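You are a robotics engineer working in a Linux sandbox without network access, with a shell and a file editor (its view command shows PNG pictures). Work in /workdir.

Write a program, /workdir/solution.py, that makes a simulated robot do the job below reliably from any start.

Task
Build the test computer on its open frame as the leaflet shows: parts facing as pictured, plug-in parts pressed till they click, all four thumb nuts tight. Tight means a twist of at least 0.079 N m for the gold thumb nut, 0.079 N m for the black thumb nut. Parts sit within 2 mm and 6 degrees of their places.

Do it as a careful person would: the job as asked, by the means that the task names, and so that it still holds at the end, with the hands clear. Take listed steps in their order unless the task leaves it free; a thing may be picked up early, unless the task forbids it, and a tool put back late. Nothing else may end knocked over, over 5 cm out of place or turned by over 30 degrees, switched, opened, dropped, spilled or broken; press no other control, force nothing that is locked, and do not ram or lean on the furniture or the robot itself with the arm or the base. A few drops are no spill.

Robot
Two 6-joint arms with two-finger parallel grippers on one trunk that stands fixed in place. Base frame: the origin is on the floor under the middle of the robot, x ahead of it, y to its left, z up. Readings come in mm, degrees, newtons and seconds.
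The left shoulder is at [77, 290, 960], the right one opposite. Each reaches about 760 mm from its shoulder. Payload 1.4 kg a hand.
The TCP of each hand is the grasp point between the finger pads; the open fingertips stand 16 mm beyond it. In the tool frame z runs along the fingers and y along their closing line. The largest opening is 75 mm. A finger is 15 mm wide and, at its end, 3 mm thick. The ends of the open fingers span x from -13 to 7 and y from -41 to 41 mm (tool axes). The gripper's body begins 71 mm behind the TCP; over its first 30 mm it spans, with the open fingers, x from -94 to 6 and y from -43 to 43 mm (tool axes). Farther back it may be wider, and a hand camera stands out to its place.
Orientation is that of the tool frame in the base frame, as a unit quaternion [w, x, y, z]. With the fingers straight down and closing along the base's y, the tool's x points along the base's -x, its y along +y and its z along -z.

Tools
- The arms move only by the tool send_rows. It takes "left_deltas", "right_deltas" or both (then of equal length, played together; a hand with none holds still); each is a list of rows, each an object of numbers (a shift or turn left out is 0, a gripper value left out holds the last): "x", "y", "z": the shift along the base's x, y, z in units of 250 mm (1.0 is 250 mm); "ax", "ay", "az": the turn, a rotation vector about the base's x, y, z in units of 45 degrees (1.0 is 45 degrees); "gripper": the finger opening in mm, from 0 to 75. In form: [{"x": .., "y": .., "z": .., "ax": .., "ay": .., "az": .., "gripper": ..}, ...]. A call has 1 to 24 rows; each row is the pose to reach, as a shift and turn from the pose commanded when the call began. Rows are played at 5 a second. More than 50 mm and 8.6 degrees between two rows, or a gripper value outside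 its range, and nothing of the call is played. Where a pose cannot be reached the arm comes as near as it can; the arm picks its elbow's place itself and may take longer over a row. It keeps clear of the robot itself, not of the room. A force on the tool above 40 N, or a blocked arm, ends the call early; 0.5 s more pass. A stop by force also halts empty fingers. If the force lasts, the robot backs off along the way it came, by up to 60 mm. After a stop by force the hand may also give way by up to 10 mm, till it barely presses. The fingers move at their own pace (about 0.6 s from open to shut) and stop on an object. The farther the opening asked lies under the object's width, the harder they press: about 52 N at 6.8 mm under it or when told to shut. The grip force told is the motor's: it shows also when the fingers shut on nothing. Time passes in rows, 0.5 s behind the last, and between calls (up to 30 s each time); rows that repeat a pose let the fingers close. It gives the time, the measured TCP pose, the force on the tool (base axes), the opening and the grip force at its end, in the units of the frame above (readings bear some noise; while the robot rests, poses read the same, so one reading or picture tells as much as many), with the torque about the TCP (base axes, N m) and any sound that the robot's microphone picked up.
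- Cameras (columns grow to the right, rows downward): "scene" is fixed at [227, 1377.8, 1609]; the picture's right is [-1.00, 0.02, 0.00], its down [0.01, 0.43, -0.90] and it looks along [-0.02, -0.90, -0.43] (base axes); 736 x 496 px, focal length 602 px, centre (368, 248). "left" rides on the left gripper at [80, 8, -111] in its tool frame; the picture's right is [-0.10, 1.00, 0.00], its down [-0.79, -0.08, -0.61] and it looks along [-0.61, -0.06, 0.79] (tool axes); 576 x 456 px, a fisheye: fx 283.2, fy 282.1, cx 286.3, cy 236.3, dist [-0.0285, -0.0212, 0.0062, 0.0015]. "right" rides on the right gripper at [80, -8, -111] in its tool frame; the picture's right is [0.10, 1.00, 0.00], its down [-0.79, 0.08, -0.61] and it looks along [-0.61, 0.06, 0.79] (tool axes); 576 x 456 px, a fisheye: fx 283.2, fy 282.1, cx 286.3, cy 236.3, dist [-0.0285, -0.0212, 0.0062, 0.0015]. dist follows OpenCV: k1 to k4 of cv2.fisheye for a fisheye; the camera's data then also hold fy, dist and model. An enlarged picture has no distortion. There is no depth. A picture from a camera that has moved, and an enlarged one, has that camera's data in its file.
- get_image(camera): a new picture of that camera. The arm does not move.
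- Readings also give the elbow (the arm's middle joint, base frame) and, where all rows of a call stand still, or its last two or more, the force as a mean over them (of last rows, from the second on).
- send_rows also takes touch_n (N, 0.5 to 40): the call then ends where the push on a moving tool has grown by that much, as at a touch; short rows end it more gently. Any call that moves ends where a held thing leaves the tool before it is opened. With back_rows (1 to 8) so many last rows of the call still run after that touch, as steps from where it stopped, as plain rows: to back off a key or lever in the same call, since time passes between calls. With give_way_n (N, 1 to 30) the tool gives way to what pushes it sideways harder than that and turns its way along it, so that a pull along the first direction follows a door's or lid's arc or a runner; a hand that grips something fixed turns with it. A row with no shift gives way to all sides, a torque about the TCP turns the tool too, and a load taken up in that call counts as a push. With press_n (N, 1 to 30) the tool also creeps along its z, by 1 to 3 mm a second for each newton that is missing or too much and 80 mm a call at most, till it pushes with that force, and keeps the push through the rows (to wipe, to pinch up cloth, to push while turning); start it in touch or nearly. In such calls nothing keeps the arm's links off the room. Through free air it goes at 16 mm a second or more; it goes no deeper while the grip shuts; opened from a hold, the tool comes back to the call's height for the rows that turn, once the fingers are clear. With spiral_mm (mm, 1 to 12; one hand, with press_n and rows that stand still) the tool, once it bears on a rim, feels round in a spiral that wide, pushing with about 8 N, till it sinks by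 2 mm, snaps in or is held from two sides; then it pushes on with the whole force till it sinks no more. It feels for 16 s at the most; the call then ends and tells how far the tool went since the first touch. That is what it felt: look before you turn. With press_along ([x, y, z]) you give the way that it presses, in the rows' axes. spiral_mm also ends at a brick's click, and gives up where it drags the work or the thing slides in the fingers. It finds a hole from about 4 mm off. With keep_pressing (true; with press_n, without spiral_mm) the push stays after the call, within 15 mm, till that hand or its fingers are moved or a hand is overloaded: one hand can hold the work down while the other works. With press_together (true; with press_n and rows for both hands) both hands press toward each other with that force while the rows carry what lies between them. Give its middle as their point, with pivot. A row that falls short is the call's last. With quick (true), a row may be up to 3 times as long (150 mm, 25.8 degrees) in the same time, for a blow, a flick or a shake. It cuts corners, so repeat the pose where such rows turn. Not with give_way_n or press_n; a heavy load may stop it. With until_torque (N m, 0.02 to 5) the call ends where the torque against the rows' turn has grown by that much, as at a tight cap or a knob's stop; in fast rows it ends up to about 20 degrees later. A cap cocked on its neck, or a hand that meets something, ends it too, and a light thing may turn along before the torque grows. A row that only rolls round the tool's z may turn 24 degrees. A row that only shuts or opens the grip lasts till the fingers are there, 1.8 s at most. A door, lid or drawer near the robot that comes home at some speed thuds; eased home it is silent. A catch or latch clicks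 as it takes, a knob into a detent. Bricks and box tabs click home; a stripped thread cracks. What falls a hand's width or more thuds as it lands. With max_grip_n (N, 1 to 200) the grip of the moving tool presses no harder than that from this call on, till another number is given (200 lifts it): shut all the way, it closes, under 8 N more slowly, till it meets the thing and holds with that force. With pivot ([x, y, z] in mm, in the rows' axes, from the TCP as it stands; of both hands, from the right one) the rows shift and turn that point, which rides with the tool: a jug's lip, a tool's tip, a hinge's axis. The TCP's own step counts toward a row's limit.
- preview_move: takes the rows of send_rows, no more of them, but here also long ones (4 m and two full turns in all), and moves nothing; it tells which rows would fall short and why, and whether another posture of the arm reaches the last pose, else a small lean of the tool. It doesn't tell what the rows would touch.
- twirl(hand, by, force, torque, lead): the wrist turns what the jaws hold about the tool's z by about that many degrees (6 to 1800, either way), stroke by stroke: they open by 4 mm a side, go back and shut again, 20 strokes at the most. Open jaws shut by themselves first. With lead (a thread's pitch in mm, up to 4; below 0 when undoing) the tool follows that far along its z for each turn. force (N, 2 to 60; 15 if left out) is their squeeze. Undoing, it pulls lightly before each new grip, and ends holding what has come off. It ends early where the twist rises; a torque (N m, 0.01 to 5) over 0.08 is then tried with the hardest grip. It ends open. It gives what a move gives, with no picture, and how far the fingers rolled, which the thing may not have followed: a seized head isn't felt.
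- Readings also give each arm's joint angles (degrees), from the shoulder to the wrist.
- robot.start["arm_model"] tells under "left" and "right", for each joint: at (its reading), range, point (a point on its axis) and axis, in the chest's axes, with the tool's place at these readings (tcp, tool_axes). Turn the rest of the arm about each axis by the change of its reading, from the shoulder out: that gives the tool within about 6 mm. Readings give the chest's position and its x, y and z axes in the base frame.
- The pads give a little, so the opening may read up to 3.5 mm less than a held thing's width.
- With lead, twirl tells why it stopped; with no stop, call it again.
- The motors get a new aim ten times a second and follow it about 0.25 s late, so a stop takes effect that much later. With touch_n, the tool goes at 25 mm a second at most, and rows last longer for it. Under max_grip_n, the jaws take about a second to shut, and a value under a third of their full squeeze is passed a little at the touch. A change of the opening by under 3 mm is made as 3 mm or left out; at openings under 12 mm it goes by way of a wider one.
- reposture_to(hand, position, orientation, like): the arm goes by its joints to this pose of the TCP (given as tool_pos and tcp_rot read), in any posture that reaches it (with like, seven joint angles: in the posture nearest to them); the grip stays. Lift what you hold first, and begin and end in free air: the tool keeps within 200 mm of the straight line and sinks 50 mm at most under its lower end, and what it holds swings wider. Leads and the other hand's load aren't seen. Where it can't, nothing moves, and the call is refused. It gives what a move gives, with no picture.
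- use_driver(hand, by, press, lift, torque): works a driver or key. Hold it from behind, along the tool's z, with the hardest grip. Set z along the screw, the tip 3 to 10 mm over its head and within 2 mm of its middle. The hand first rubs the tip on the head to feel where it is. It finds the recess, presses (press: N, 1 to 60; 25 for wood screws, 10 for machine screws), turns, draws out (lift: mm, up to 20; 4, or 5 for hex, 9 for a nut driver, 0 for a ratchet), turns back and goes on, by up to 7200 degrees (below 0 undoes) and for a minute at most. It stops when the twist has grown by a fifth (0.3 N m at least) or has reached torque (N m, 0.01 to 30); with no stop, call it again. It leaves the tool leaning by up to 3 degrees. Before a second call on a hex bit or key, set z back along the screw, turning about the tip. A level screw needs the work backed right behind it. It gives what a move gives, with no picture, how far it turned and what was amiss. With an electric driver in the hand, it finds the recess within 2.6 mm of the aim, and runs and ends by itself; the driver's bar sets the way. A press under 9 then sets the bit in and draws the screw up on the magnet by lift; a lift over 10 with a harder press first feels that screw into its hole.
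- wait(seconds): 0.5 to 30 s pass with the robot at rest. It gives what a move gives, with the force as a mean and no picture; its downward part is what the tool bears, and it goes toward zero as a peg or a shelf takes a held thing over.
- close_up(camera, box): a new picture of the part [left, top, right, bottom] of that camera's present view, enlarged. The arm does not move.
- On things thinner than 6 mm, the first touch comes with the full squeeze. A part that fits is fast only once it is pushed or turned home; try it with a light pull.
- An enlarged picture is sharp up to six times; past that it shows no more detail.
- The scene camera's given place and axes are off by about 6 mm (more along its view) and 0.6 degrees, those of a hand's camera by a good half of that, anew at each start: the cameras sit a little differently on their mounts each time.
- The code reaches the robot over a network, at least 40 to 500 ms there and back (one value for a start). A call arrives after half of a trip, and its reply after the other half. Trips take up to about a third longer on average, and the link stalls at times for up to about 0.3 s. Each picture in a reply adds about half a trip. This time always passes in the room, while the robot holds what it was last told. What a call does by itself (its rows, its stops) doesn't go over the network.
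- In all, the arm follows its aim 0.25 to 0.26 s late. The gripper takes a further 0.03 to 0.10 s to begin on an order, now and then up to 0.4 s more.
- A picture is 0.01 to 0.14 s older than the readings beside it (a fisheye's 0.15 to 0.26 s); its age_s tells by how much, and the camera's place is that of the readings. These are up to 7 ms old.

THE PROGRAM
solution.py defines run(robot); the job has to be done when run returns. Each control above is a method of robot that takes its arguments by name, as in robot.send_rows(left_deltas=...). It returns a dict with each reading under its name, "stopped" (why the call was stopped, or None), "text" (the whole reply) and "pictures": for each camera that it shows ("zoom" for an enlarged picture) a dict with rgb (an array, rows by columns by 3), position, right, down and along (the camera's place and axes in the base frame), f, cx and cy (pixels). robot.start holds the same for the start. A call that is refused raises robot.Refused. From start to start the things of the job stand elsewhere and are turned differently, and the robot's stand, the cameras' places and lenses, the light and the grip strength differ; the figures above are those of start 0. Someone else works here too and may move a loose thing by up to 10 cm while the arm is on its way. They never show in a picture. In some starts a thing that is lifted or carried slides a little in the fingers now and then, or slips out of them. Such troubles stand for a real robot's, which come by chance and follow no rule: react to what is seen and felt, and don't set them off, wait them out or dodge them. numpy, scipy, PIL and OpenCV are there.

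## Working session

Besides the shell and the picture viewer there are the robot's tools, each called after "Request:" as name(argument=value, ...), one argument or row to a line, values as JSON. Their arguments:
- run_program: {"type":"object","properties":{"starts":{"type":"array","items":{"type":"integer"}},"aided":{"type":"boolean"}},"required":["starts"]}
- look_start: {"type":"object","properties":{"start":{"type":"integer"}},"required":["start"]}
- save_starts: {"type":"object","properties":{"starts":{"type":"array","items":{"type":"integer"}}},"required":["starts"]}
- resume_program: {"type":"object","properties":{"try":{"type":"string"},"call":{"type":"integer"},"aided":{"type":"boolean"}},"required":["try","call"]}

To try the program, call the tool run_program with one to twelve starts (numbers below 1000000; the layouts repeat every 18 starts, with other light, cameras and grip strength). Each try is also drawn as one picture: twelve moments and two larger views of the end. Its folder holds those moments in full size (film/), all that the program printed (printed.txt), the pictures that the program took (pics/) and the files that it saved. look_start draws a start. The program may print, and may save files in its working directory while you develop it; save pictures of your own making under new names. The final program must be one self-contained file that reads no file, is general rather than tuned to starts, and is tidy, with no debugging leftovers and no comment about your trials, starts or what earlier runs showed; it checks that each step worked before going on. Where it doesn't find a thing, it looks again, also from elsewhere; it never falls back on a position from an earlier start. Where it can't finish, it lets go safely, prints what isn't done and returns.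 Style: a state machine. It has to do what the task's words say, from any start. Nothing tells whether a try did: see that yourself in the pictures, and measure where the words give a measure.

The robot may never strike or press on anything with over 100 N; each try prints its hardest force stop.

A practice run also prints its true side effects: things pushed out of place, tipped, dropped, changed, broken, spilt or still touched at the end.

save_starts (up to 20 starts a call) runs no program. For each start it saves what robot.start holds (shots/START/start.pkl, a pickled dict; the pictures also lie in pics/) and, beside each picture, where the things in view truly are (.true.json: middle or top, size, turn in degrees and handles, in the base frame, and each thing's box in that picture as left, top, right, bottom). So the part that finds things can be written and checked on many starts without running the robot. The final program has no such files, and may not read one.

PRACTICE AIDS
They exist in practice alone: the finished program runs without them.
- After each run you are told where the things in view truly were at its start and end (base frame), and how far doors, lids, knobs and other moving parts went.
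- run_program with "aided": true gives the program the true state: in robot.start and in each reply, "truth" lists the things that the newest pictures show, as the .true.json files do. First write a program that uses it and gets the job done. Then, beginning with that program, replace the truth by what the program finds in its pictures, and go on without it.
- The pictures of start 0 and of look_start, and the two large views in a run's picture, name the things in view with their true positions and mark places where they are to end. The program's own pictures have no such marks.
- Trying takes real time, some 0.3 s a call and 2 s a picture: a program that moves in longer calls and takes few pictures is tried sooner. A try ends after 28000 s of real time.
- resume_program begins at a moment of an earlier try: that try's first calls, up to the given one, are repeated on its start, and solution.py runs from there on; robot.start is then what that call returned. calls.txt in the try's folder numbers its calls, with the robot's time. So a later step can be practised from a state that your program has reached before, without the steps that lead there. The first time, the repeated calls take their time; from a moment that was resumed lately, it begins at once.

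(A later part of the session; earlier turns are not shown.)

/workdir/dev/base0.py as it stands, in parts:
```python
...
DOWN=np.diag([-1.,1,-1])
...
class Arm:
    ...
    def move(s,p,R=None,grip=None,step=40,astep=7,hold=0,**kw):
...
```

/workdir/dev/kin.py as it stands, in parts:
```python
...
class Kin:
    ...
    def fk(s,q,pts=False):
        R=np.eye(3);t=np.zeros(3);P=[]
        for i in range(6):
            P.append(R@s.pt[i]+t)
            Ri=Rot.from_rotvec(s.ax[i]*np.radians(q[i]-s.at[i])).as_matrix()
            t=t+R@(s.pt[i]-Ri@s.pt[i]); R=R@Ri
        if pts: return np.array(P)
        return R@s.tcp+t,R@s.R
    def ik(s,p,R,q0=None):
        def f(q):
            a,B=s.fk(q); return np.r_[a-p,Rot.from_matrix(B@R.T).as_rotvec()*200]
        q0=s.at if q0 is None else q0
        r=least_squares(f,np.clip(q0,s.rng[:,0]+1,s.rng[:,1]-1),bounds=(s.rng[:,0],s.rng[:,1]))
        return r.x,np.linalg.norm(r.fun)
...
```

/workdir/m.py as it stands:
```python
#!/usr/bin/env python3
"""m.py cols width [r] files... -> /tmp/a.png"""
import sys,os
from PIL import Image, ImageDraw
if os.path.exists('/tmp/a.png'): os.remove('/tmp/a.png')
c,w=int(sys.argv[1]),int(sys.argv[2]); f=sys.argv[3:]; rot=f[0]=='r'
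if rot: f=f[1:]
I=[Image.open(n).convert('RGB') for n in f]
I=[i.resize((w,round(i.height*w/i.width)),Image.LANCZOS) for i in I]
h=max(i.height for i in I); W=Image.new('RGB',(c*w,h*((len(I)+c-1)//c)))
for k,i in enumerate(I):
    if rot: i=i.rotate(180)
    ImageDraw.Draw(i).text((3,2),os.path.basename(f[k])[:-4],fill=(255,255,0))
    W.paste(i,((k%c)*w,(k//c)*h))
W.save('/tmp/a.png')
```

```bash
cd /workdir; cat runs/010*/printed.txt | cut -c1-170 | head -32
```

```text
arrive t 1.8 pos [-0.7 -1.9  0.1] err [-0.7 -1.9  0.1] [-0.5 -0.5 -0.1] F [-2.7, 0.7, 0.2] [18.1, 53.8, 0.0, 48.8, 76.8, 89.8, 18.0]
wait t 4.4 pos [-0.4 -1.8  0.5] err [-0.4 -1.8  0.5] [-0.5 -0.5 -0.1] F [-1.4, -0.3, -1.3] [18.1, 53.8, 0.0, 48.7, 76.9, 89.8, 18.0]
0   1 t 5.2 pos [ 0.4 -2.   2.1] err [-0.6 -2.   2.1] [-0.5 -0.5 -0.2] F [-0.3, 0.6, 0.2] [18.1, 54.1, 0.0, 47.8, 77.5, 89.8, 17.9]
0   2 t 6.0 pos [ 1.4 -1.7  2.7] err [-0.6 -1.7  2.7] [-0.3 -0.5 -0.1] F [-1.2, 0.5, -1.0] [18.0, 54.5, 0.0, 47.0, 77.9, 89.8, 17.9]
0   4 t 6.8 pos [ 3.4 -1.7  3.1] err [-0.6 -1.7  3.1] [-0.3 -0.5 -0.1] F [-3.3, 0.8, -0.5] [17.9, 55.4, 0.0, 45.2, 78.8, 89.8, 17.8]
0   6 t 7.6 pos [ 5.4 -2.2  2.5] err [-0.6 -2.2  2.5] [-0.3 -0.5 -0.1] F [-1.4, -0.3, -0.6] [17.9, 56.2, 0.0, 43.9, 79.4, 89.8, 17.8]
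0   8 t 8.4 pos [ 6.7 -2.1  3.6] err [-1.3 -2.1  3.6] [-0.3 -0.5 -0.1] F [-2.4, 1.0, -1.0] [17.9, 56.9, 0.0, 42.4, 80.2, 89.8, 17.7]
0  12 t 9.2 pos [10.8 -1.6  3. ] err [-1.2 -1.6  3. ] [-0.3 -0.5 -0.1] F [-1.7, -0.4, -0.2] [17.7, 58.4, 0.0, 39.6, 81.4, 89.8, 17.6]
0  10 t 10.0 pos [ 7.9 -0.9 -1.5] err [-2.1 -0.9 -1.5] [-0.1  0.3 -0.1] F [1.6, -1.1, 0.0] [17.7, 58.5, 0.0, 40.5, 81.2, 89.8, 17.6]
0   8 t 10.8 pos [ 5.  -0.5 -7.8] err [-3.  -0.5 -7.8] [ 0.2  1.  -0.1] F [2.0, -0.1, -0.4] [17.7, 58.6, 0.0, 42.0, 80.5, 89.8, 17.6]
0   6 t 11.6 pos [ 4.1 -0.2 -5.5] err [-1.9 -0.2 -5.5] [ 0.1  0.9 -0.1] F [2.1, -0.4, 0.1] [17.7, 57.8, 0.0, 42.9, 80.2, 89.8, 17.6]
0   4 t 12.4 pos [ 2.6  0.7 -6.1] err [-1.4  0.7 -6.1] [ 0.1  0.9 -0.1] F [3.2, -2.0, 0.5] [17.7, 57.0, 0.0, 44.6, 79.3, 89.8, 17.6]
0   0 t 13.3 pos [-1.5 -0.3 -5.6] err [-1.5 -0.3 -5.6] [ 0.1  0.8 -0.3] F [3.4, -1.6, 0.9] [18.0, 55.5, 0.0, 47.2, 78.1, 89.8, 17.7]
0  -4 t 14.1 pos [-5.2  1.3 -5.2] err [-1.2  1.3 -5.2] [ 0.1  0.9 -0.3] F [1.5, -0.3, -0.3] [18.0, 54.1, 0.0, 49.8, 76.9, 89.8, 17.7]
0  -8 t 14.9 pos [-9.   1.7 -5.6] err [-1.   1.7 -5.6] [ 0.1  0.8 -0.2] F [1.6, -1.0, -0.6] [18.0, 52.7, 0.0, 52.5, 75.7, 89.8, 17.8]
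0   0 t 15.7 pos [ 0.5 -0.1  6.1] err [ 0.5 -0.1  6.1] [-0.5 -0.9 -0.1] F [-3.4, 1.4, -0.8] [17.9, 53.4, 0.0, 48.1, 77.5, 89.8, 17.8]
1   1 t 16.5 pos [ 0.5 -0.4  6.1] err [ 0.5 -1.4  6.1] [-0.5 -0.9 -0.1] F [-1.1, 1.2, 0.7] [17.9, 53.4, 0.0, 48.1, 77.5, 89.8, 17.8]
1   2 t 17.3 pos [0.8 0.3 5. ] err [ 0.8 -1.7  5. ] [-0.5 -0.8 -0. ] F [-1.6, 1.0, 0.4] [17.8, 53.6, 0.0, 48.0, 77.5, 89.8, 17.8]
1   4 t 18.1 pos [-1.1  2.   1.9] err [-1.1 -2.   1.9] [-0.2 -0.2 -0.1] F [-1.4, -0.7, 0.3] [17.7, 53.7, 0.0, 48.7, 77.3, 89.8, 17.6]
1   6 t 18.9 pos [-1.2  3.4  1.4] err [-1.2 -2.6  1.4] [-0.2 -0.1 -0.1] F [-1.3, 0.8, 0.6] [17.5, 53.7, 0.0, 48.9, 77.3, 89.8, 17.5]
1   8 t 19.7 pos [-1.4  5.5 -0.6] err [-1.4 -2.5 -0.6] [-0.1  0.1 -0.1] F [0.5, -0.4, 1.0] [17.3, 53.7, 0.0, 49.3, 77.0, 89.8, 17.2]
1  12 t 20.7 pos [-2.9  9.6 -4.2] err [-2.9 -2.4 -4.2] [ 0.1  0.7 -0.1] F [-0.6, -1.2, 0.8] [16.9, 53.7, 0.0, 50.2, 76.8, 89.8, 16.8]
1  10 t 21.5 pos [-1.7  8.9 -2.5] err [-1.7 -1.1 -2.5] [ 0.   0.5 -0.1] F [-1.5, 0.6, 0.2] [16.9, 53.7, 0.0, 49.8, 76.9, 89.8, 16.8]
1   8 t 22.3 pos [-0.7  7.7 -0.8] err [-0.7 -0.3 -0.8] [-0.1  0.1 -0.2] F [-1.3, 0.6, -0.2] [17.0, 53.7, 0.0, 49.4, 77.0, 89.8, 16.9]
1   6 t 23.1 pos [-0.8  6.9 -0.6] err [-0.8  0.9 -0.6] [-0.2  0.  -0.3] F [-2.7, 1.0, -1.5] [17.2, 53.7, 0.0, 49.3, 77.0, 89.8, 16.9]
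1   4 t 23.9 pos [0.1 5.9 1.5] err [0.1 1.9 1.5] [-0.2 -0.2 -0.3] F [-0.2, 0.5, -0.5] [17.2, 53.7, 0.0, 48.8, 77.3, 89.8, 16.9]
1   0 t 24.7 pos [0.9 2.1 3.6] err [0.9 2.1 3.6] [-0.3 -0.5 -0.1] F [-2.3, 1.0, -1.0] [17.6, 53.9, 0.0, 47.9, 77.5, 89.8, 17.5]
1  -4 t 25.5 pos [ 0.5 -2.2  3.2] err [0.5 1.8 3.2] [-0.3 -0.5 -0.2] F [-1.9, 1.0, -0.5] [18.1, 54.4, 0.0, 47.1, 78.0, 89.8, 17.9]
1  -8 t 26.3 pos [ 0.4 -5.9  3.7] err [0.4 2.1 3.7] [-0.3 -0.5 -0.2] F [-3.2, 0.6, -0.2] [18.5, 54.9, 0.0, 46.0, 78.6, 89.8, 18.3]
1   0 t 27.1 pos [-1.4 -2.  -1.3] err [-1.4 -2.  -1.3] [-0.1  0.3 -0.3] F [0.6, -1.2, -0.4] [18.2, 54.9, 0.0, 47.2, 78.1, 89.8, 17.9]
2   1 t 27.9 pos [-1.9 -1.8 -1.4] err [-1.9 -1.8 -2.4] [ 0.   0.3 -0.2] F [0.2, 0.2, -0.6] [18.2, 54.9, 0.0, 47.3, 78.2, 89.8, 17.9]
2   2 t 28.7 pos [-1.8 -0.8 -0.9] err [-1.8 -0.8 -2.9] [ 0.   0.5 -0.2] F [0.9, 0.2, -0.7] [18.1, 54.9, 0.0, 47.3, 78.3, 89.8, 17.9]
```

```bash
cd /workdir; cat dev/base0.py > solution.py; sed -n '/^class Kin/,/^if __name/p' dev/kin.py | head -n -1 >> solution.py; cat >> solution.py <<'E'
from scipy.optimize import least_squares
def run(robot):
    L=Arm(robot,'left'); L.R=DOWN.copy()
    k=Kin(robot.start['arm_model']['left'])
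    log=[]
    for p0 in ([480,150,880.],[350,380,860.]):
        q0,_=k.ik(np.array(p0),DOWN)
        L.move(*k.fk(q0))
        for j in range(6):
            for d in [3,3.1,3.2,3.3,3.4,3.6,3.8,3.6,3.4,3.2,3,2.8,2.6,2.4,2.2,2,1.8,1.6,1.4,1.2,1.1,1,0.9,-2,0,0]:
                q=q0.copy(); q[j]+=d
                p,R=k.fk(q); R=Rot.from_matrix(R).as_matrix()
                r=L.move(p,R)
                log.append((j,d,q,r['left_joint angles'],r['left_tool_pos'],r['left_tcp_rot'],r['left_ft_force'],r['left_moment']))
    pickle.dump((robot.start['arm_model'],log),open('log.pkl','wb'))
E
```

```text
(no output)
```

Request:
run_program(
  starts=[0],
)

```text
start 0: the program ran to its end; ended at 256 s after 314 calls; force stops 0; side effects: none; picture: runs/011_start0/film.png
truly, at the start (base frame, mm): open test frame middle [518.0, 145.0, 756.0], turned -87.0 degrees; bare mainboard middle [565.0, 395.0, 776.0], turned -90.0 degrees; desktop processor middle [410.0, 455.0, 758.0], turned -95.0 degrees; contact frame middle [436.0, 363.0, 757.0], turned -90.0 degrees; gold thumb nut middle [363.0, 226.0, 747.0], turned -22.0 degrees; black thumb nut middle [397.0, -7.0, 747.0], turned 172.0 degrees; purple memory module middle [399.0, -110.0, 760.0], turned -90.0 degrees; gold thumb nut middle [361.0, -50.0, 747.0], turned 178.0 degrees; black thumb nut middle [647.0, 142.0, 747.0], turned -165.0 degrees; purple memory module middle [440.0, -110.0, 760.0], turned -90.0 degrees; chipset heat sink middle [366.0, 99.0, 749.0], turned 111.0 degrees; start button module middle [358.0, 32.0, 748.0], turned 87.0 degrees; plug-in power module middle [420.0, -227.0, 763.0], turned -90.0 degrees; tower cooler middle [720.0, -120.0, 767.0], turned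 80.0 degrees; cooler fan middle [432.0, -299.0, 755.0], turned -7.0 degrees; slim graphics card middle [565.0, -230.0, 783.0], turned -90.0 degrees
truly, at the end (base frame, mm): open test frame middle [518.0, 145.0, 756.0], turned -87.0 degrees; bare mainboard middle [565.0, 395.0, 776.0], turned -90.0 degrees; desktop processor middle [410.0, 455.0, 758.0], turned -95.0 degrees; contact frame middle [436.0, 363.0, 757.0], turned -90.0 degrees; gold thumb nut middle [363.0, 226.0, 747.0], turned -22.0 degrees; black thumb nut middle [397.0, -7.0, 747.0], turned 172.0 degrees; purple memory module middle [399.0, -110.0, 760.0], turned -90.0 degrees; gold thumb nut middle [361.0, -50.0, 747.0], turned 178.0 degrees; black thumb nut middle [647.0, 142.0, 747.0], turned -165.0 degrees; purple memory module middle [440.0, -110.0, 760.0], turned -90.0 degrees; chipset heat sink middle [366.0, 99.0, 749.0], turned 111.0 degrees; start button module middle [358.0, 32.0, 748.0], turned 87.0 degrees; plug-in power module middle [420.0, -227.0, 763.0], turned -90.0 degrees; tower cooler middle [720.0, -120.0, 767.0], turned 80.0 degrees; cooler fan middle [432.0, -299.0, 755.0], turned -7.0 degrees; slim graphics card middle [565.0, -230.0, 783.0], turned -90.0 degrees
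```

```bash
cd /workdir; find . -name log.pkl; python3 - <<'E'
import pickle,glob,numpy as np
m,log=pickle.load(open(glob.glob('runs/011*/**/log.pkl',recursive=True)[0],'rb'))
np.set_printoptions(linewidth=250,suppress=True)
print('   ',' '.join('%4.1f'%l[1] for l in log[:26]))
for b in range(12):
    L=log[b*26:(b+1)*26]; j=L[0][0]
    print(j,':',' '.join('%4.1f'%(np.array(l[3])[[0,1,3,4,5,6]][j]-l[2][j]) for l in L))
E
```

```text
./runs/011_start0/log.pkl
     3.0  3.1  3.2  3.3  3.4  3.6  3.8  3.6  3.4  3.2  3.0  2.8  2.6  2.4  2.2  2.0  1.8  1.6  1.4  1.2  1.1  1.0  0.9 -2.0  0.0  0.0
0 : -0.4 -0.4 -0.4 -0.4 -0.3 -0.4 -0.5 -0.3 -0.2 -0.1 -0.0 -0.0  0.1  0.1  0.3  0.1  0.2  0.1  0.2  0.1  0.1  0.1  0.2 -0.1 -0.4 -0.4
1 : -0.9 -0.9 -1.0 -1.0 -1.1 -1.3 -1.1 -0.8 -0.6 -0.4 -0.2 -0.1  0.1  0.2  0.4  0.6  0.1  0.3  0.4  0.3  0.4  0.4  0.5  0.8 -1.1 -1.1
2 :  0.9  1.0  0.9  0.8  1.0  0.8  0.5  0.7  0.8  0.7  0.2  0.4  0.5  0.7  0.7  0.8  0.7  0.9  0.9  0.6  0.7  0.4  0.9  0.5  1.3  1.3
3 : -1.3 -1.4 -0.3 -0.5 -0.6 -0.9 -0.5  0.0 -0.3 -0.1  0.2 -0.1  0.0  0.2 -0.2  0.1 -0.5 -0.3 -0.1  0.0  0.0  0.1 -0.4  0.0 -0.2 -0.2
4 : -0.8 -0.9 -1.0 -1.1 -1.0 -1.2 -0.8 -0.7 -0.4 -0.5 -0.3 -0.1 -0.1  0.1 -0.3 -0.1  0.1 -0.3 -0.1  0.1 -0.4 -0.3 -0.2 -0.1 -1.0 -1.1
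5 : -0.4 -0.5 -0.6 -0.7 -0.8 -0.4 -0.6 -0.4 -0.2 -0.0 -0.1  0.1  0.2  0.2  0.2  0.2  0.3  0.5  0.1  0.3  0.3  0.4 -0.2  0.2 -0.4 -0.4
0 : -0.3 -0.3 -0.3 -0.4 -0.4 -0.5 -0.5 -0.3 -0.2 -0.2 -0.0  0.1  0.1  0.2  0.2  0.2  0.2  0.2  0.2  0.1  0.1  0.2  0.2  0.2 -0.2 -0.2
1 : -0.5 -0.0 -0.1 -0.2 -0.3 -0.5 -0.2 -0.0  0.1  0.3  0.5  0.7  0.9  0.9  1.1  1.0  1.1  0.8  0.9  1.0  1.1  1.2  0.5  0.8 -0.4 -0.4
2 : -0.2 -0.3 -0.3 -0.3 -0.4 -0.3 -0.5 -0.3 -0.1  0.1  0.1  0.1 -0.3 -0.1  0.1  0.2  0.2 -0.0  0.1 -0.1 -0.1 -0.1 -0.0 -0.0 -0.3 -0.3
3 :  0.1  0.0  0.1  0.0 -0.1 -0.2 -0.2  0.1  0.3  0.2  0.4  0.6  0.3  0.5  0.4  0.5  0.7  0.5  0.7  0.5  0.6  0.7  0.4  0.6  0.1  0.3
4 : -0.8 -0.9 -1.0 -1.1 -1.0 -1.1 -0.7 -0.7 -0.4 -0.2 -0.3 -0.1 -0.1 -0.1 -0.0  0.1  0.3 -0.1  0.1  0.2  0.3  0.4 -0.2 -0.0 -0.6 -0.6
5 : -0.5 -0.4 -0.5 -0.6 -0.5 -0.5 -0.4 -0.2 -0.0 -0.1  0.2  0.2  0.4  0.4  0.3  0.4  0.3  0.1  0.2  0.3  0.4  0.4  0.5  0.1 -0.3 -0.3
```

```bash
cd /workdir
cat > dev/base1.py <<'E'
import numpy as np, pickle, time, cv2
from scipy.spatial.transform import Rotation as Rot
from scipy.optimize import least_squares
def q2R(q): return Rot.from_quat([q[1],q[2],q[3],q[0]]).as_matrix()
DOWN=np.diag([-1.,1,-1])
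def Rz(a): return Rot.from_euler('z',a,degrees=True).as_matrix()
def Ry(a): return Rot.from_euler('y',a,degrees=True).as_matrix()
def Rx(a): return Rot.from_euler('x',a,degrees=True).as_matrix()
E
sed -n '/^class Kin/,/^if __name/p' dev/kin.py | head -n -1 >> dev/base1.py; sed -n '/^class Arm/,$p' dev/base0.py >> dev/base1.py
cat >> dev/base1.py <<'E'
def fish(pic,P):
    v=np.atleast_2d(P)-pic['position']; c=v@np.array([pic['right'],pic['down'],pic['along']]).T
    r=np.hypot(c[:,0],c[:,1]); th=np.arctan2(r,c[:,2]); k=pic['dist']
    d=th*(1+k[0]*th**2+k[1]*th**4+k[2]*th**6+k[3]*th**8)
    return np.c_[pic['cx']+pic['f']*d*c[:,0]/r,pic['cy']+pic['fy']*d*c[:,1]/r]
def view_pose(k,side,target,dist,yaw,pitch,roll=0,off=18):
    R=Rz(yaw)@Rx(roll)@Ry(-pitch)@DOWN
    cam=np.array([80,8 if side=='left' else -8,-111.])
    d=np.array([-np.sin(np.radians(off)),0,np.cos(np.radians(off))])
    p=np.array(target)-R@(cam+d*dist)
    return p,R
LOG=[]
def shoot(robot,A,tag,target=None,half=None):
    r=robot.wait(seconds=0.5)
    pic=robot.get_image(camera=A.side)['pictures'][A.side]
    e=dict(tag=tag,side=A.side,pic=pic,read={k:v for k,v in r.items() if k.startswith(A.side) or k.startswith('chest')},zoom=[])
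    if target is not None:
        for t in np.atleast_2d(target):
            u,v=fish(pic,t)[0]; h=half*283/np.linalg.norm(t-pic['position'])
            b=[max(0,u-h),max(0,v-h),min(576,u+h),min(456,v+h)]
            try: e['zoom'].append(robot.close_up(camera=A.side,box=[float(x) for x in b])['pictures']['zoom'])
            except robot.Refused as x: print(x)
    LOG.append(e)
def visit(robot,A,k,tag,target,dist,yaw,pitch,roll=0,half=60,zooms=None,zmin=865):
    p,R=view_pose(k,A.side,target,dist,yaw,pitch,roll)
    q,e=k.ik(p,R)
    if e>1 or p[2]<zmin: print('skip',tag,p.round(),round(e)); return
    A.move(p,R)
    shoot(robot,A,tag,target if zooms is None else zooms,half)
E
cat dev/base1.py > solution.py; cat >> solution.py <<'E'
def run(robot):
    L=Arm(robot,'left'); R=Arm(robot,'right')
    kl=Kin(robot.start['arm_model']['left']); kr=Kin(robot.start['arm_model']['right'])
    B=np.array([565,295,762.]); F=np.array([565,42,746.]); C=np.array([415,300,758.])
    for yaw,pitch,roll in [(0,0,0),(0,25,0),(60,15,0),(-60,15,0),(90,25,0),(-90,25,0)]:
        visit(robot,L,kl,'board',B,240,yaw,pitch,roll,half=105,zmin=840)
        visit(robot,L,kl,'cpu',C,220,yaw,pitch,roll,half=85,zmin=830)
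    for yaw,pitch,roll in [(0,0,0),(0,25,0),(-60,15,0),(-90,25,0)]:
        visit(robot,L,kl,'frame',F,280,yaw,pitch,roll,half=135,zmin=840)
    L.move([330,350,950],DOWN)
    for yaw,pitch,roll in [(0,0,0),(0,25,0),(60,25,0),(-60,25,0),(90,30,0),(-90,30,0)]:
        visit(robot,R,kr,'mem',np.array([420,-240,760.]),270,yaw,pitch,roll,half=105)
        visit(robot,R,kr,'card',np.array([555,-300,790.]),270,yaw,pitch,roll,half=100)
        visit(robot,R,kr,'cooler',np.array([600,-180,800.]),260,yaw,pitch,roll,half=80)
    pickle.dump((robot.start,LOG),open('log.pkl','wb'))
E
```

```text
(no output)
```

Request:
run_program(
  starts=[15],
)

```text
start 15: the program ran to its end; ended at 93 s after 86 calls; force stops 0; side effects: none; picture: runs/012_start15/film.png
truly, at the start (base frame, mm): open test frame middle [565.0, 42.0, 756.0], turned -83.0 degrees; bare mainboard middle [565.0, 295.0, 776.0], turned -90.0 degrees; desktop processor middle [415.0, 355.0, 758.0], turned -90.0 degrees; contact frame middle [415.0, 260.0, 759.0], turned -90.0 degrees; gold thumb nut middle [390.0, 88.0, 747.0], turned 122.0 degrees; black thumb nut middle [410.0, 138.0, 747.0], turned 46.0 degrees; purple memory module middle [399.0, -210.0, 760.0], turned -90.0 degrees; gold thumb nut middle [350.0, 191.0, 747.0], turned 159.0 degrees; black thumb nut middle [555.0, -111.0, 747.0], turned -166.0 degrees; purple memory module middle [440.0, -210.0, 760.0], turned -90.0 degrees; chipset heat sink middle [406.0, 24.0, 749.0], turned 64.0 degrees; start button module middle [680.0, -193.0, 748.0], turned 33.0 degrees; plug-in power module middle [420.0, -327.0, 763.0], turned -90.0 degrees; tower cooler middle [599.0, -180.0, 797.0], turned -90.0 degrees;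 cooler fan middle [791.0, -180.0, 752.0], turned -145.0 degrees; slim graphics card middle [565.0, -330.0, 783.0], turned -90.0 degrees
truly, at the end (base frame, mm): open test frame middle [565.0, 42.0, 756.0], turned -83.0 degrees; bare mainboard middle [565.0, 295.0, 776.0], turned -90.0 degrees; desktop processor middle [415.0, 355.0, 758.0], turned -90.0 degrees; contact frame middle [415.0, 260.0, 759.0], turned -90.0 degrees; gold thumb nut middle [390.0, 88.0, 747.0], turned 122.0 degrees; purple memory module middle [399.0, -210.0, 760.0], turned -90.0 degrees; gold thumb nut middle [350.0, 191.0, 747.0], turned 159.0 degrees; black thumb nut middle [555.0, -111.0, 747.0], turned -166.0 degrees; purple memory module middle [440.0, -210.0, 760.0], turned -90.0 degrees; chipset heat sink middle [406.0, 24.0, 749.0], turned 64.0 degrees; start button module middle [680.0, -193.0, 748.0], turned 33.0 degrees; plug-in power module middle [420.0, -327.0, 763.0], turned -90.0 degrees; tower cooler middle [599.0, -180.0, 797.0], turned -90.0 degrees; cooler fan middle [791.0, -180.0, 752.0], turned -145.0 degrees; slim graphics card middle [565.0, -330.0, 783.0], turned -90.0 degrees; test drive middle [545.0, -273.0, 794.0], turned -90.0 degrees
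skip board [571. 287. 879.] 28
skip board [573. 251. 871.] 10
skip frame [558.  34. 901.] 63
-91.85308671231385 is not a number from 0 to 456
skip frame [535.  78. 894.] 2
skip frame [557. 114. 884.] 1
skip card [ 552. -292.  936.] 31
skip cooler [ 600. -172.  936.] 67
skip cooler [ 578. -126.  923.] 25
skip card [ 547. -376.  915.] 17
skip cooler [ 592. -248.  918.] 21
skip mem [ 428. -164.  885.] 4
skip card [ 563. -224.  915.] 24
skip cooler [ 608. -112.  918.] 70
```

```bash
cd /workdir; python3 - <<'E'
import pickle,glob,numpy as np
from PIL import Image
import os
st,log=pickle.load(open(glob.glob('runs/012*/log.pkl')[0],'rb'))
os.makedirs('/tmp/s15',exist_ok=True)
for i,e in enumerate(log):
    Image.fromarray(e['zoom'][0]['rgb']).save('/tmp/s15/%02d_%s.png'%(i,e['tag']))
print(sorted(os.listdir('/tmp/s15')))
E
./m.py 3 500 r /tmp/s15/*cooler*
```

```text
Traceback (most recent call last):
  File "<stdin>", line 7, in <module>
IndexError: list index out of range
Traceback (most recent call last):
  File "/workdir/./m.py", line 8, in <module>
    I=[Image.open(n).convert('RGB') for n in f]
       ~~~~~~~~~~^^^
FileNotFoundError: [Errno 2] No such file or directory: '/tmp/s15/*cooler*'
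```

View /tmp/a.png

```text
The path /tmp/a.png does not exist. Please provide a valid path.
```

```bash
cd /workdir; cat > dump.py <<'E'
import pickle,glob,numpy as np,sys,os,shutil
from PIL import Image
st,log=pickle.load(open(glob.glob('runs/%s*/log.pkl'%sys.argv[1])[0],'rb'))
d='/tmp/s'+sys.argv[1]; shutil.rmtree(d,ignore_errors=True); os.makedirs(d)
for i,e in enumerate(log):
    for j,z in enumerate(e['zoom']): Image.fromarray(z['rgb']).save(d+'/%02d_%s%d.png'%(i,e['tag'],j))
    Image.fromarray(e['pic']['rgb']).save(d+'/f%02d.png'%(i))
    if len(sys.argv)>2: print(i,e['tag'],e['read'][e['side']+'_tool_pos'],e['read'][e['side']+'_joint angles'])
E
python3 dump.py 012 v; ./m.py 3 500 r /tmp/s012/*cooler* /tmp/s012/*card*
```

```text
0 cpu [425.0, 294.1, 858.9] [0.9, 34.4, 0.0, 87.6, 58.0, 90.1, 0.7]
1 board [519.0, 287.9, 866.4] [1.6, 32.5, 0.0, 89.6, 33.9, 90.5, 1.3]
2 cpu [385.4, 293.4, 851.1] [1.2, 6.9, 0.0, 128.9, 19.5, 90.4, 1.0]
3 board [558.8, 270.2, 880.0] [3.4, 55.7, 0.0, 44.2, 73.0, 103.3, 62.4]
4 cpu [408.8, 282.3, 849.3] [2.9, 22.2, 0.0, 107.3, 45.1, 103.3, 62.1]
5 board [545.9, 312.0, 880.5] [-1.3, 50.2, 0.0, 54.2, 67.9, 77.2, -60.3]
6 cpu [399.6, 309.0, 852.4] [-1.4, 19.2, 0.0, 110.8, 43.4, 77.2, -60.5]
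7 cpu [422.3, 270.5, 853.7] [9.3, 26.8, 0.0, 100.0, 57.2, 114.6, 100.3]
8 board [436.5, 279.2, 855.8] [7.3, 33.0, 0.0, 90.1, 67.7, 112.3, 117.5]
9 cpu [400.4, 281.4, 845.1] [7.5, 27.5, 0.0, 101.5, 62.9, 111.9, 117.6]
10 frame [400.3, 281.3, 845.1] [7.5, 27.5, 0.0, 101.5, 62.9, 111.9, 117.6]
11 mem [412.5, -227.7, 908.0] [10.2, 31.2, 0.0, 81.3, 68.3, 89.8, 10.5]
12 mem [357.6, -229.8, 891.4] [14.6, -1.5, 0.0, 127.5, 29.8, 96.0, 13.2]
13 card [488.4, -290.4, 919.4] [1.5, 21.9, 0.0, 93.2, 39.7, 91.1, 1.7]
14 cooler [540.1, -172.4, 925.6] [15.8, 38.5, 0.0, 66.2, 50.9, 96.4, 14.2]
15 mem [383.1, -290.6, 889.1] [-3.0, 8.2, 0.0, 116.6, 43.2, 68.3, -60.4]
16 card [515.1, -350.5, 925.0] [-9.8, 37.6, 0.0, 66.5, 66.3, 67.0, -67.6]
17 cooler [563.7, -224.8, 927.5] [5.6, 49.5, 0.0, 45.9, 69.1, 69.5, -52.0]
18 mem [397.0, -178.2, 891.9] [24.5, 19.4, 0.0, 101.4, 56.2, 114.5, 83.7]
19 card [531.3, -239.5, 929.8] [10.8, 41.6, 0.0, 58.9, 69.4, 113.7, 69.1]
20 mem [411.6, -314.0, 886.1] [-9.5, 23.0, 0.0, 98.5, 63.8, 60.5, -100.8]
```

View /tmp/a.png

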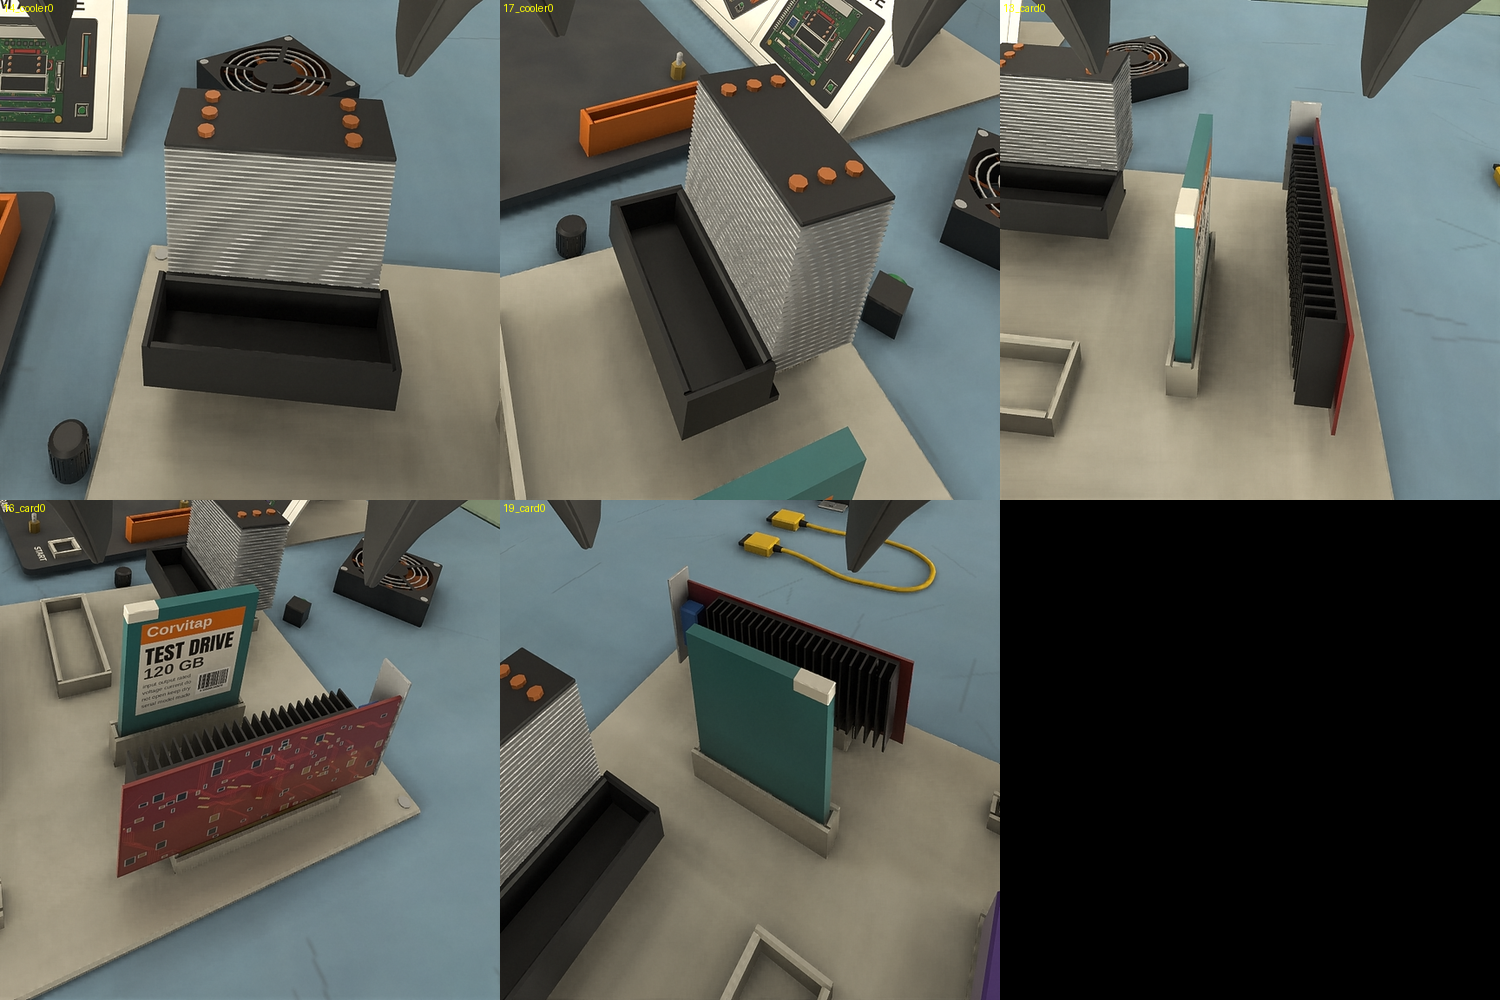

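```bash
cd /workdir; ./m.py 3 520 r /tmp/s012/0[135]_board* /tmp/s012/0[02]_cpu* /tmp/s012/15_mem*
```

```text
(no output)
```

View /tmp/a.png

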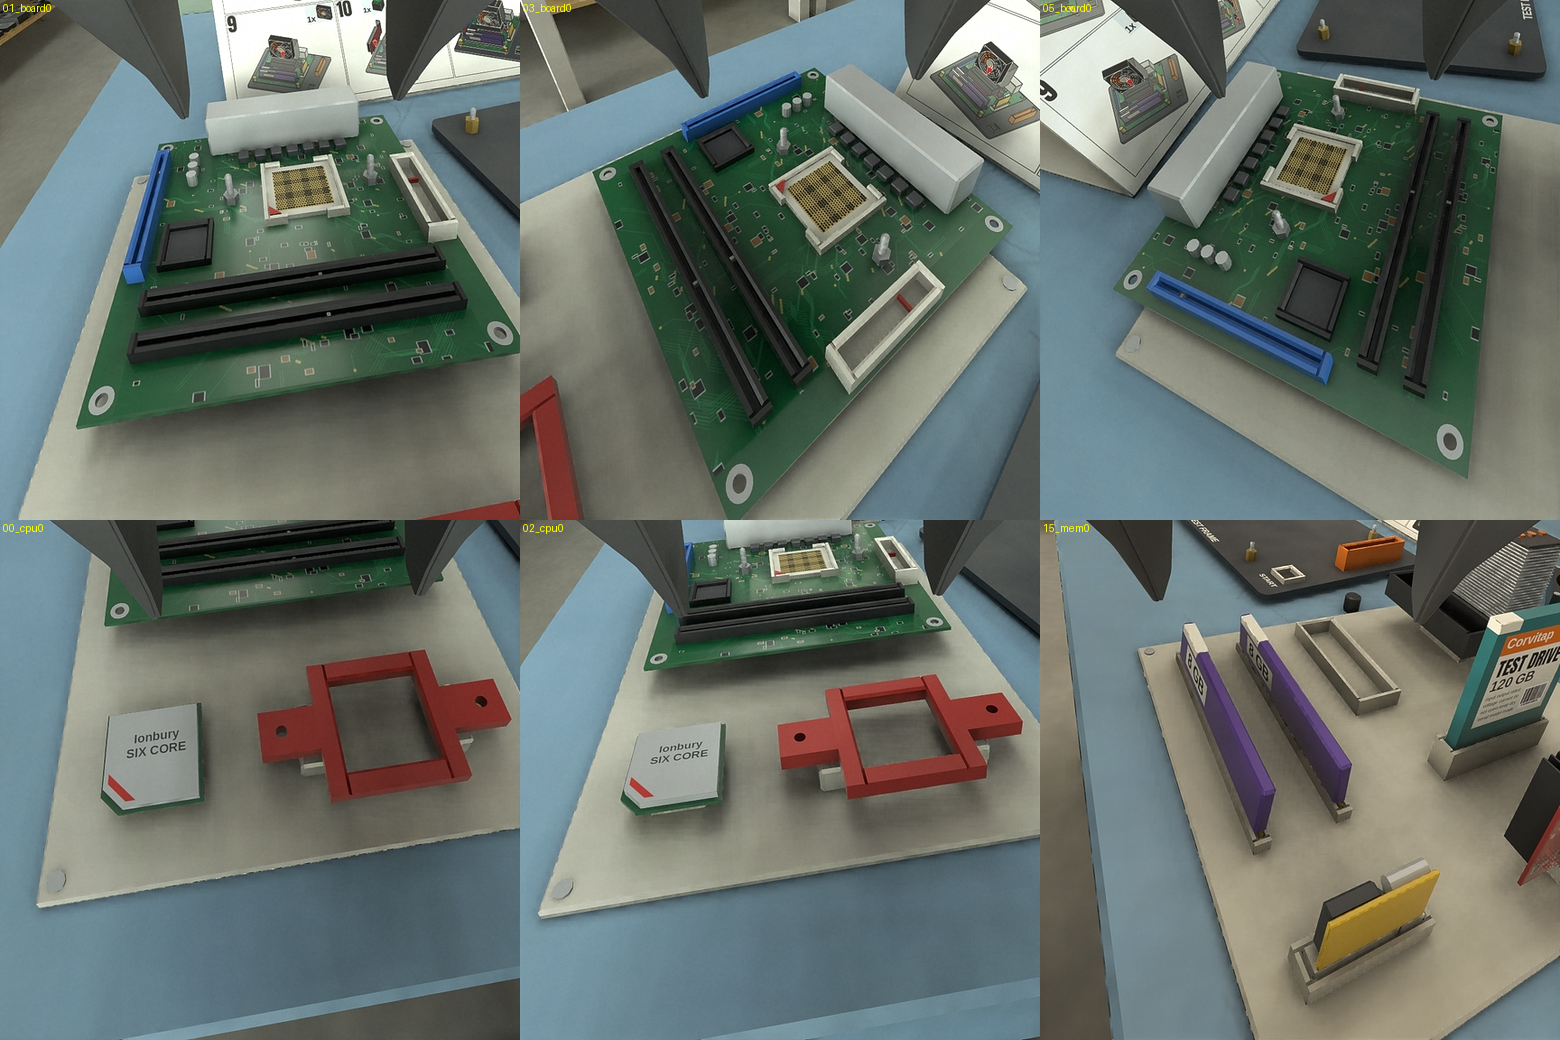

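```bash
cd /workdir; python3 - <<'E'
import pickle
from PIL import Image, ImageDraw
W=Image.new('RGB',(4*440,3*250))
for i,s in enumerate([2,3,4,5,7,8,9,11,12,13,14,17]):
    d=pickle.load(open(f'shots/{s}/start.pkl','rb'))
    im=Image.fromarray(d['pictures']['right']['rgb']).crop((0,50,576,377)).resize((440,250),Image.LANCZOS).rotate(180)
    ImageDraw.Draw(im).text((3,3),str(s),fill=(255,255,0)); W.paste(im,((i%4)*440,(i//4)*250))
W.save('/tmp/a.png')
E
```

```text
(no output)
```

View /tmp/a.png

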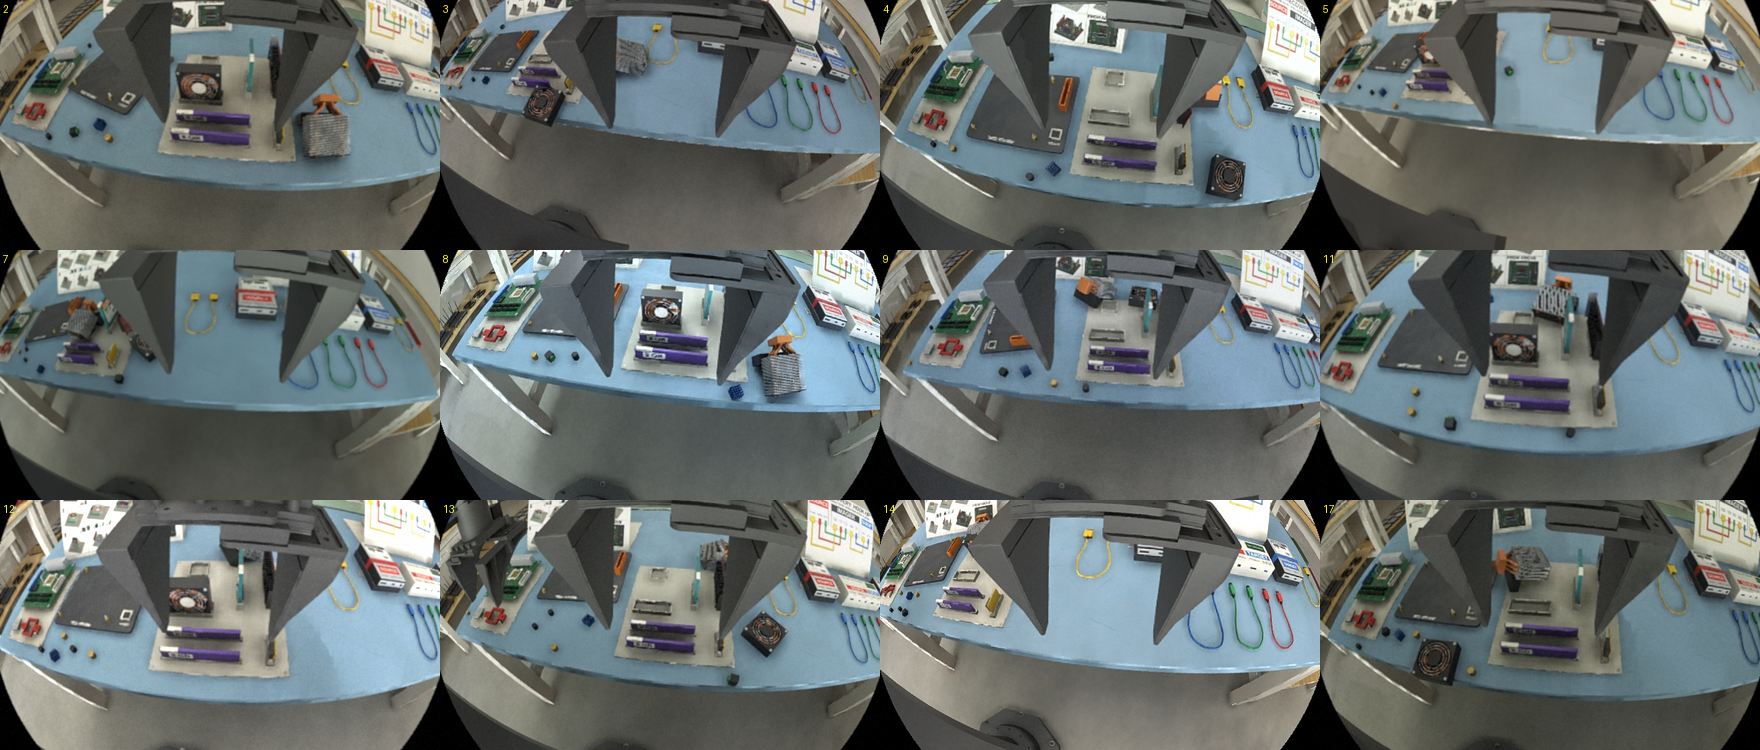

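```bash
cd /workdir; mkdir -p src; cat > src/a_geom.py <<'E'
import math

import cv2
import numpy as np
from scipy.spatial.transform import Rotation

# ------------------------------------------------------------------ geometry
# Poses are 4x4 matrices, lengths are millimetres and angles are degrees.

UP = np.array([0.0, 0.0, 1.0])


def turn(vector):
    """Rotation matrix of a rotation vector."""
    return cv2.Rodrigues(np.radians(np.asarray(vector, float)))[0]


def turn_of(matrix):
    """Rotation vector of a rotation matrix or pose."""
    return Rotation.from_matrix(matrix[:3, :3]).as_rotvec(degrees=True)


def rx(angle):
    return turn((angle, 0, 0))


def ry(angle):
    return turn((0, angle, 0))


def rz(angle):
    return turn((0, 0, angle))


def pose(place=(0, 0, 0), axes=None):
    result = np.eye(4)
    result[:3, 3] = place
    if axes is not None:
        result[:3, :3] = axes
    return result


def inverse(frame):
    return pose(-frame[:3, :3].T @ frame[:3, 3], frame[:3, :3].T)


def apply(frame, points):
    return np.asarray(points, float) @ frame[:3, :3].T + frame[:3, 3]


def shifted(frame, shift):
    """The pose moved along the outer axes."""
    return pose(frame[:3, 3] + shift, frame[:3, :3])


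def raised(frame, height):
    return shifted(frame, UP * height)


def turned_about(frame, point, axes):
    """The pose turned about a point, both given in the outer axes."""
    return pose(point + axes @ (frame[:3, 3] - point), axes @ frame[:3, :3])


def blend(first, second, share):
    swing = turn_of(second[:3, :3] @ first[:3, :3].T)
    return pose(first[:3, 3] + share * (second[:3, 3] - first[:3, 3]), turn(share * swing) @ first[:3, :3])


def gap(first, second):
    """Distance and angle between two poses."""
    return norm(first[:3, 3] - second[:3, 3]), norm(turn_of(first[:3, :3] @ second[:3, :3].T))


def heading(frame):
    return math.degrees(math.atan2(frame[1, 0], frame[0, 0]))


def lean(frame):
    """Angle between a pose's z axis and the vertical."""
    return math.degrees(math.acos(np.clip(frame[2, 2], -1, 1)))


def wrap(angle, period=360.0):
    return (angle + period / 2) % period - period / 2


def norm(vector):
    return float(np.linalg.norm(vector))


def unit(vectors):
    vectors = np.asarray(vectors, float)
    return vectors / (np.linalg.norm(vectors, axis=-1, keepdims=True) + 1e-12)


def hand_axes(yaw=0.0, pitch=0.0, roll=0.0):
    """Tool axes: fingers down, rolled sideways, pitched forward, then turned about the vertical."""
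    return rz(yaw) @ ry(-pitch) @ rx(roll) @ np.diag([-1.0, 1.0, -1.0])

E
cat > src/b_kin.py <<'E'

# ---------------------------------------------------------------- kinematics

JOINT_LOW = np.array([-148.0, -88.0, 2.0, -88.0, 2.0, -118.0])
JOINT_HIGH = np.array([173.0, 118.0, 175.0, 88.0, 178.0, 118.0])
UPPER_ARM = 264.0
FOREARM = np.array([245.0, 0.0, 60.0])
WRIST_LINK = 74.0
WRIST_TO_TCP = np.array([44.0, 0.0, 166.3])
FLANGE = np.array([[0.0, 0.0, 1.0], [0.0, 1.0, 0.0], [-1.0, 0.0, 0.0]])


class Chain:
    """Forward and inverse kinematics of one arm."""

    def __init__(self, side):
        self.mirror = 1.0 if side == "left" else -1.0
        self.base = np.array([60.0, 300.0 * self.mirror, 960.0])

    def links(self, q):
        """Points and axes of the six joints, and the tool's pose."""
        m = self.mirror
        swing = rz(-m * q[0])
        shoulder = self.base + swing[:, 0] * 20.0
        elbow = shoulder + swing @ ry(q[1])[:, 2] * UPPER_ARM
        knuckle = elbow + swing @ ry(q[1] + q[2] - 90) @ FOREARM
        link = swing @ ry(q[1] + q[2] + q[3] - 90)
        wrist = knuckle + link[:, 0] * WRIST_LINK
        axes = link @ rz(m * (q[4] - 90)) @ rx(-m * q[5]) @ FLANGE
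        points = np.array([self.base, shoulder, elbow, knuckle, wrist, wrist])
        side = swing[:, 1]
        hinges = np.array([-m * UP, side, side, side, m * link[:, 2], -m * axes[:, 2]])
        return points, hinges, pose(wrist + axes @ WRIST_TO_TCP, axes)

    def tool(self, q):
        return self.links(q)[2]

    def jacobian(self, q):
        """Shift (mm) and turn (degrees) of the tool for one degree at each joint."""
        points, hinges, tool = self.links(q)
        return np.vstack([np.radians(np.cross(hinges, tool[:3, 3] - points)).T, hinges.T])

    def joints(self, tool):
        """Joint angles for a tool pose with the elbow up, or None if it is too far away."""
        m = self.mirror
        axes = tool[:3, :3]
        wrist = tool[:3, 3] - axes @ WRIST_TO_TCP - self.base
        azimuth = math.degrees(math.atan2(wrist[1], wrist[0]))
        local = rz(-azimuth) @ axes @ FLANGE.T
        pitch = math.degrees(math.atan2(-local[2, 0], local[0, 0]))
        bend = math.degrees(math.asin(np.clip(local[1, 0], -1, 1)))
        roll = math.degrees(math.atan2(-local[1, 2], local[1, 1]))
        ahead = math.hypot(wrist[0], wrist[1]) - 20.0 - WRIST_LINK * math.cos(math.radians(pitch))
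        above = wrist[2] + WRIST_LINK * math.sin(math.radians(pitch))
        reach, fore = math.hypot(ahead, above), math.hypot(FOREARM[0], FOREARM[2])
        if not abs(UPPER_ARM - fore) < reach < UPPER_ARM + fore:
            return None
        inner = math.acos((UPPER_ARM ** 2 + reach ** 2 - fore ** 2) / (2 * UPPER_ARM * reach))
        crook = math.acos((reach ** 2 - UPPER_ARM ** 2 - fore ** 2) / (2 * UPPER_ARM * fore))
        second = math.degrees(math.atan2(ahead, above) - inner)
        third = math.degrees(crook + math.atan2(FOREARM[2], FOREARM[0]))
        return np.array([-m * azimuth, second, third, wrap(pitch + 90 - second - third), 90 + m * bend, -m * roll])

    def margin(self, tool):
        """Degrees left before a joint ends or the elbow is stretched; negative where out of reach."""
        q = self.joints(tool)
        if q is None:
            return -90.0
        return float(min((q - JOINT_LOW).min(), (JOINT_HIGH - q).min(), (q[2] - 20.0) / 2, 168 - q[4], q[4] - 12))

E
cat > /tmp/t.py <<'E'
import pickle,glob
exec(open('src/a_geom.py').read()+open('src/b_kin.py').read())
st,log=pickle.load(open(glob.glob('runs/012*/log.pkl')[0],'rb'))
for e in log[::2]:
    s=e['side']; c=Chain(s); q=np.array(e['read'][s+'_joint angles'])[[0,1,3,4,5,6]]
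    w=e['read'][s+'_tcp_rot']; T=pose(e['read'][s+'_tool_pos'],Rotation.from_quat(w[1:]+w[:1]).as_matrix())
    print(s,(c.tool(q)[:3,3]-T[:3,3]).round(1),round(gap(c.tool(q),T)[1],2),(c.joints(T)-q).round(2), e['read']['chest position'])
E
python3 /tmp/t.py
```

```text
left [-0.3 -0.1 -0.3] 0.12 [-0.   -0.06  0.   -0.05  0.02 -0.03] [-0.0, 0.1, 960.0]
left [0.5 0.2 0.5] 0.11 [ 0.01  0.03  0.06  0.01 -0.03  0.02] [-0.0, 0.1, 960.0]
left [ 0.3  0.4 -0. ] 0.11 [ 0.04 -0.02  0.02  0.03 -0.07 -0.04] [-0.0, 0.1, 960.0]
left [-0.  -0.2 -0.1] 0.1 [-0.03  0.02 -0.07  0.06  0.02  0.06] [-0.0, 0.1, 960.0]
left [ 0.2 -0.2 -0.1] 0.13 [-0.07 -0.01 -0.01  0.06 -0.08  0.03] [-0.0, 0.1, 960.0]
left [ 0.1 -0.  -0.3] 0.08 [ 0.02 -0.01 -0.06  0.11  0.05 -0.02] [-0.0, 0.1, 960.0]
right [ 0.4 -0.2  0.2] 0.08 [ 0.03 -0.02  0.05  0.03 -0.05  0.04] [-0.0, 0.1, 960.0]
right [0.3 0.2 0.3] 0.11 [-0.03  0.02  0.01  0.07 -0.05 -0.03] [-0.0, 0.1, 960.0]
right [ 0.2 -0.2  0.3] 0.05 [ 0.02 -0.02  0.1  -0.04  0.   -0.02] [-0.0, 0.1, 960.0]
right [-0.3 -0.4 -0.2] 0.07 [ 0.06  0.09 -0.17  0.11  0.04  0.01] [-0.0, 0.1, 960.0]
right [ 0.4 -0.   0.3] 0.03 [ 0.01 -0.05  0.14 -0.08  0.03 -0.01] [-0.0, 0.1, 960.0]
```

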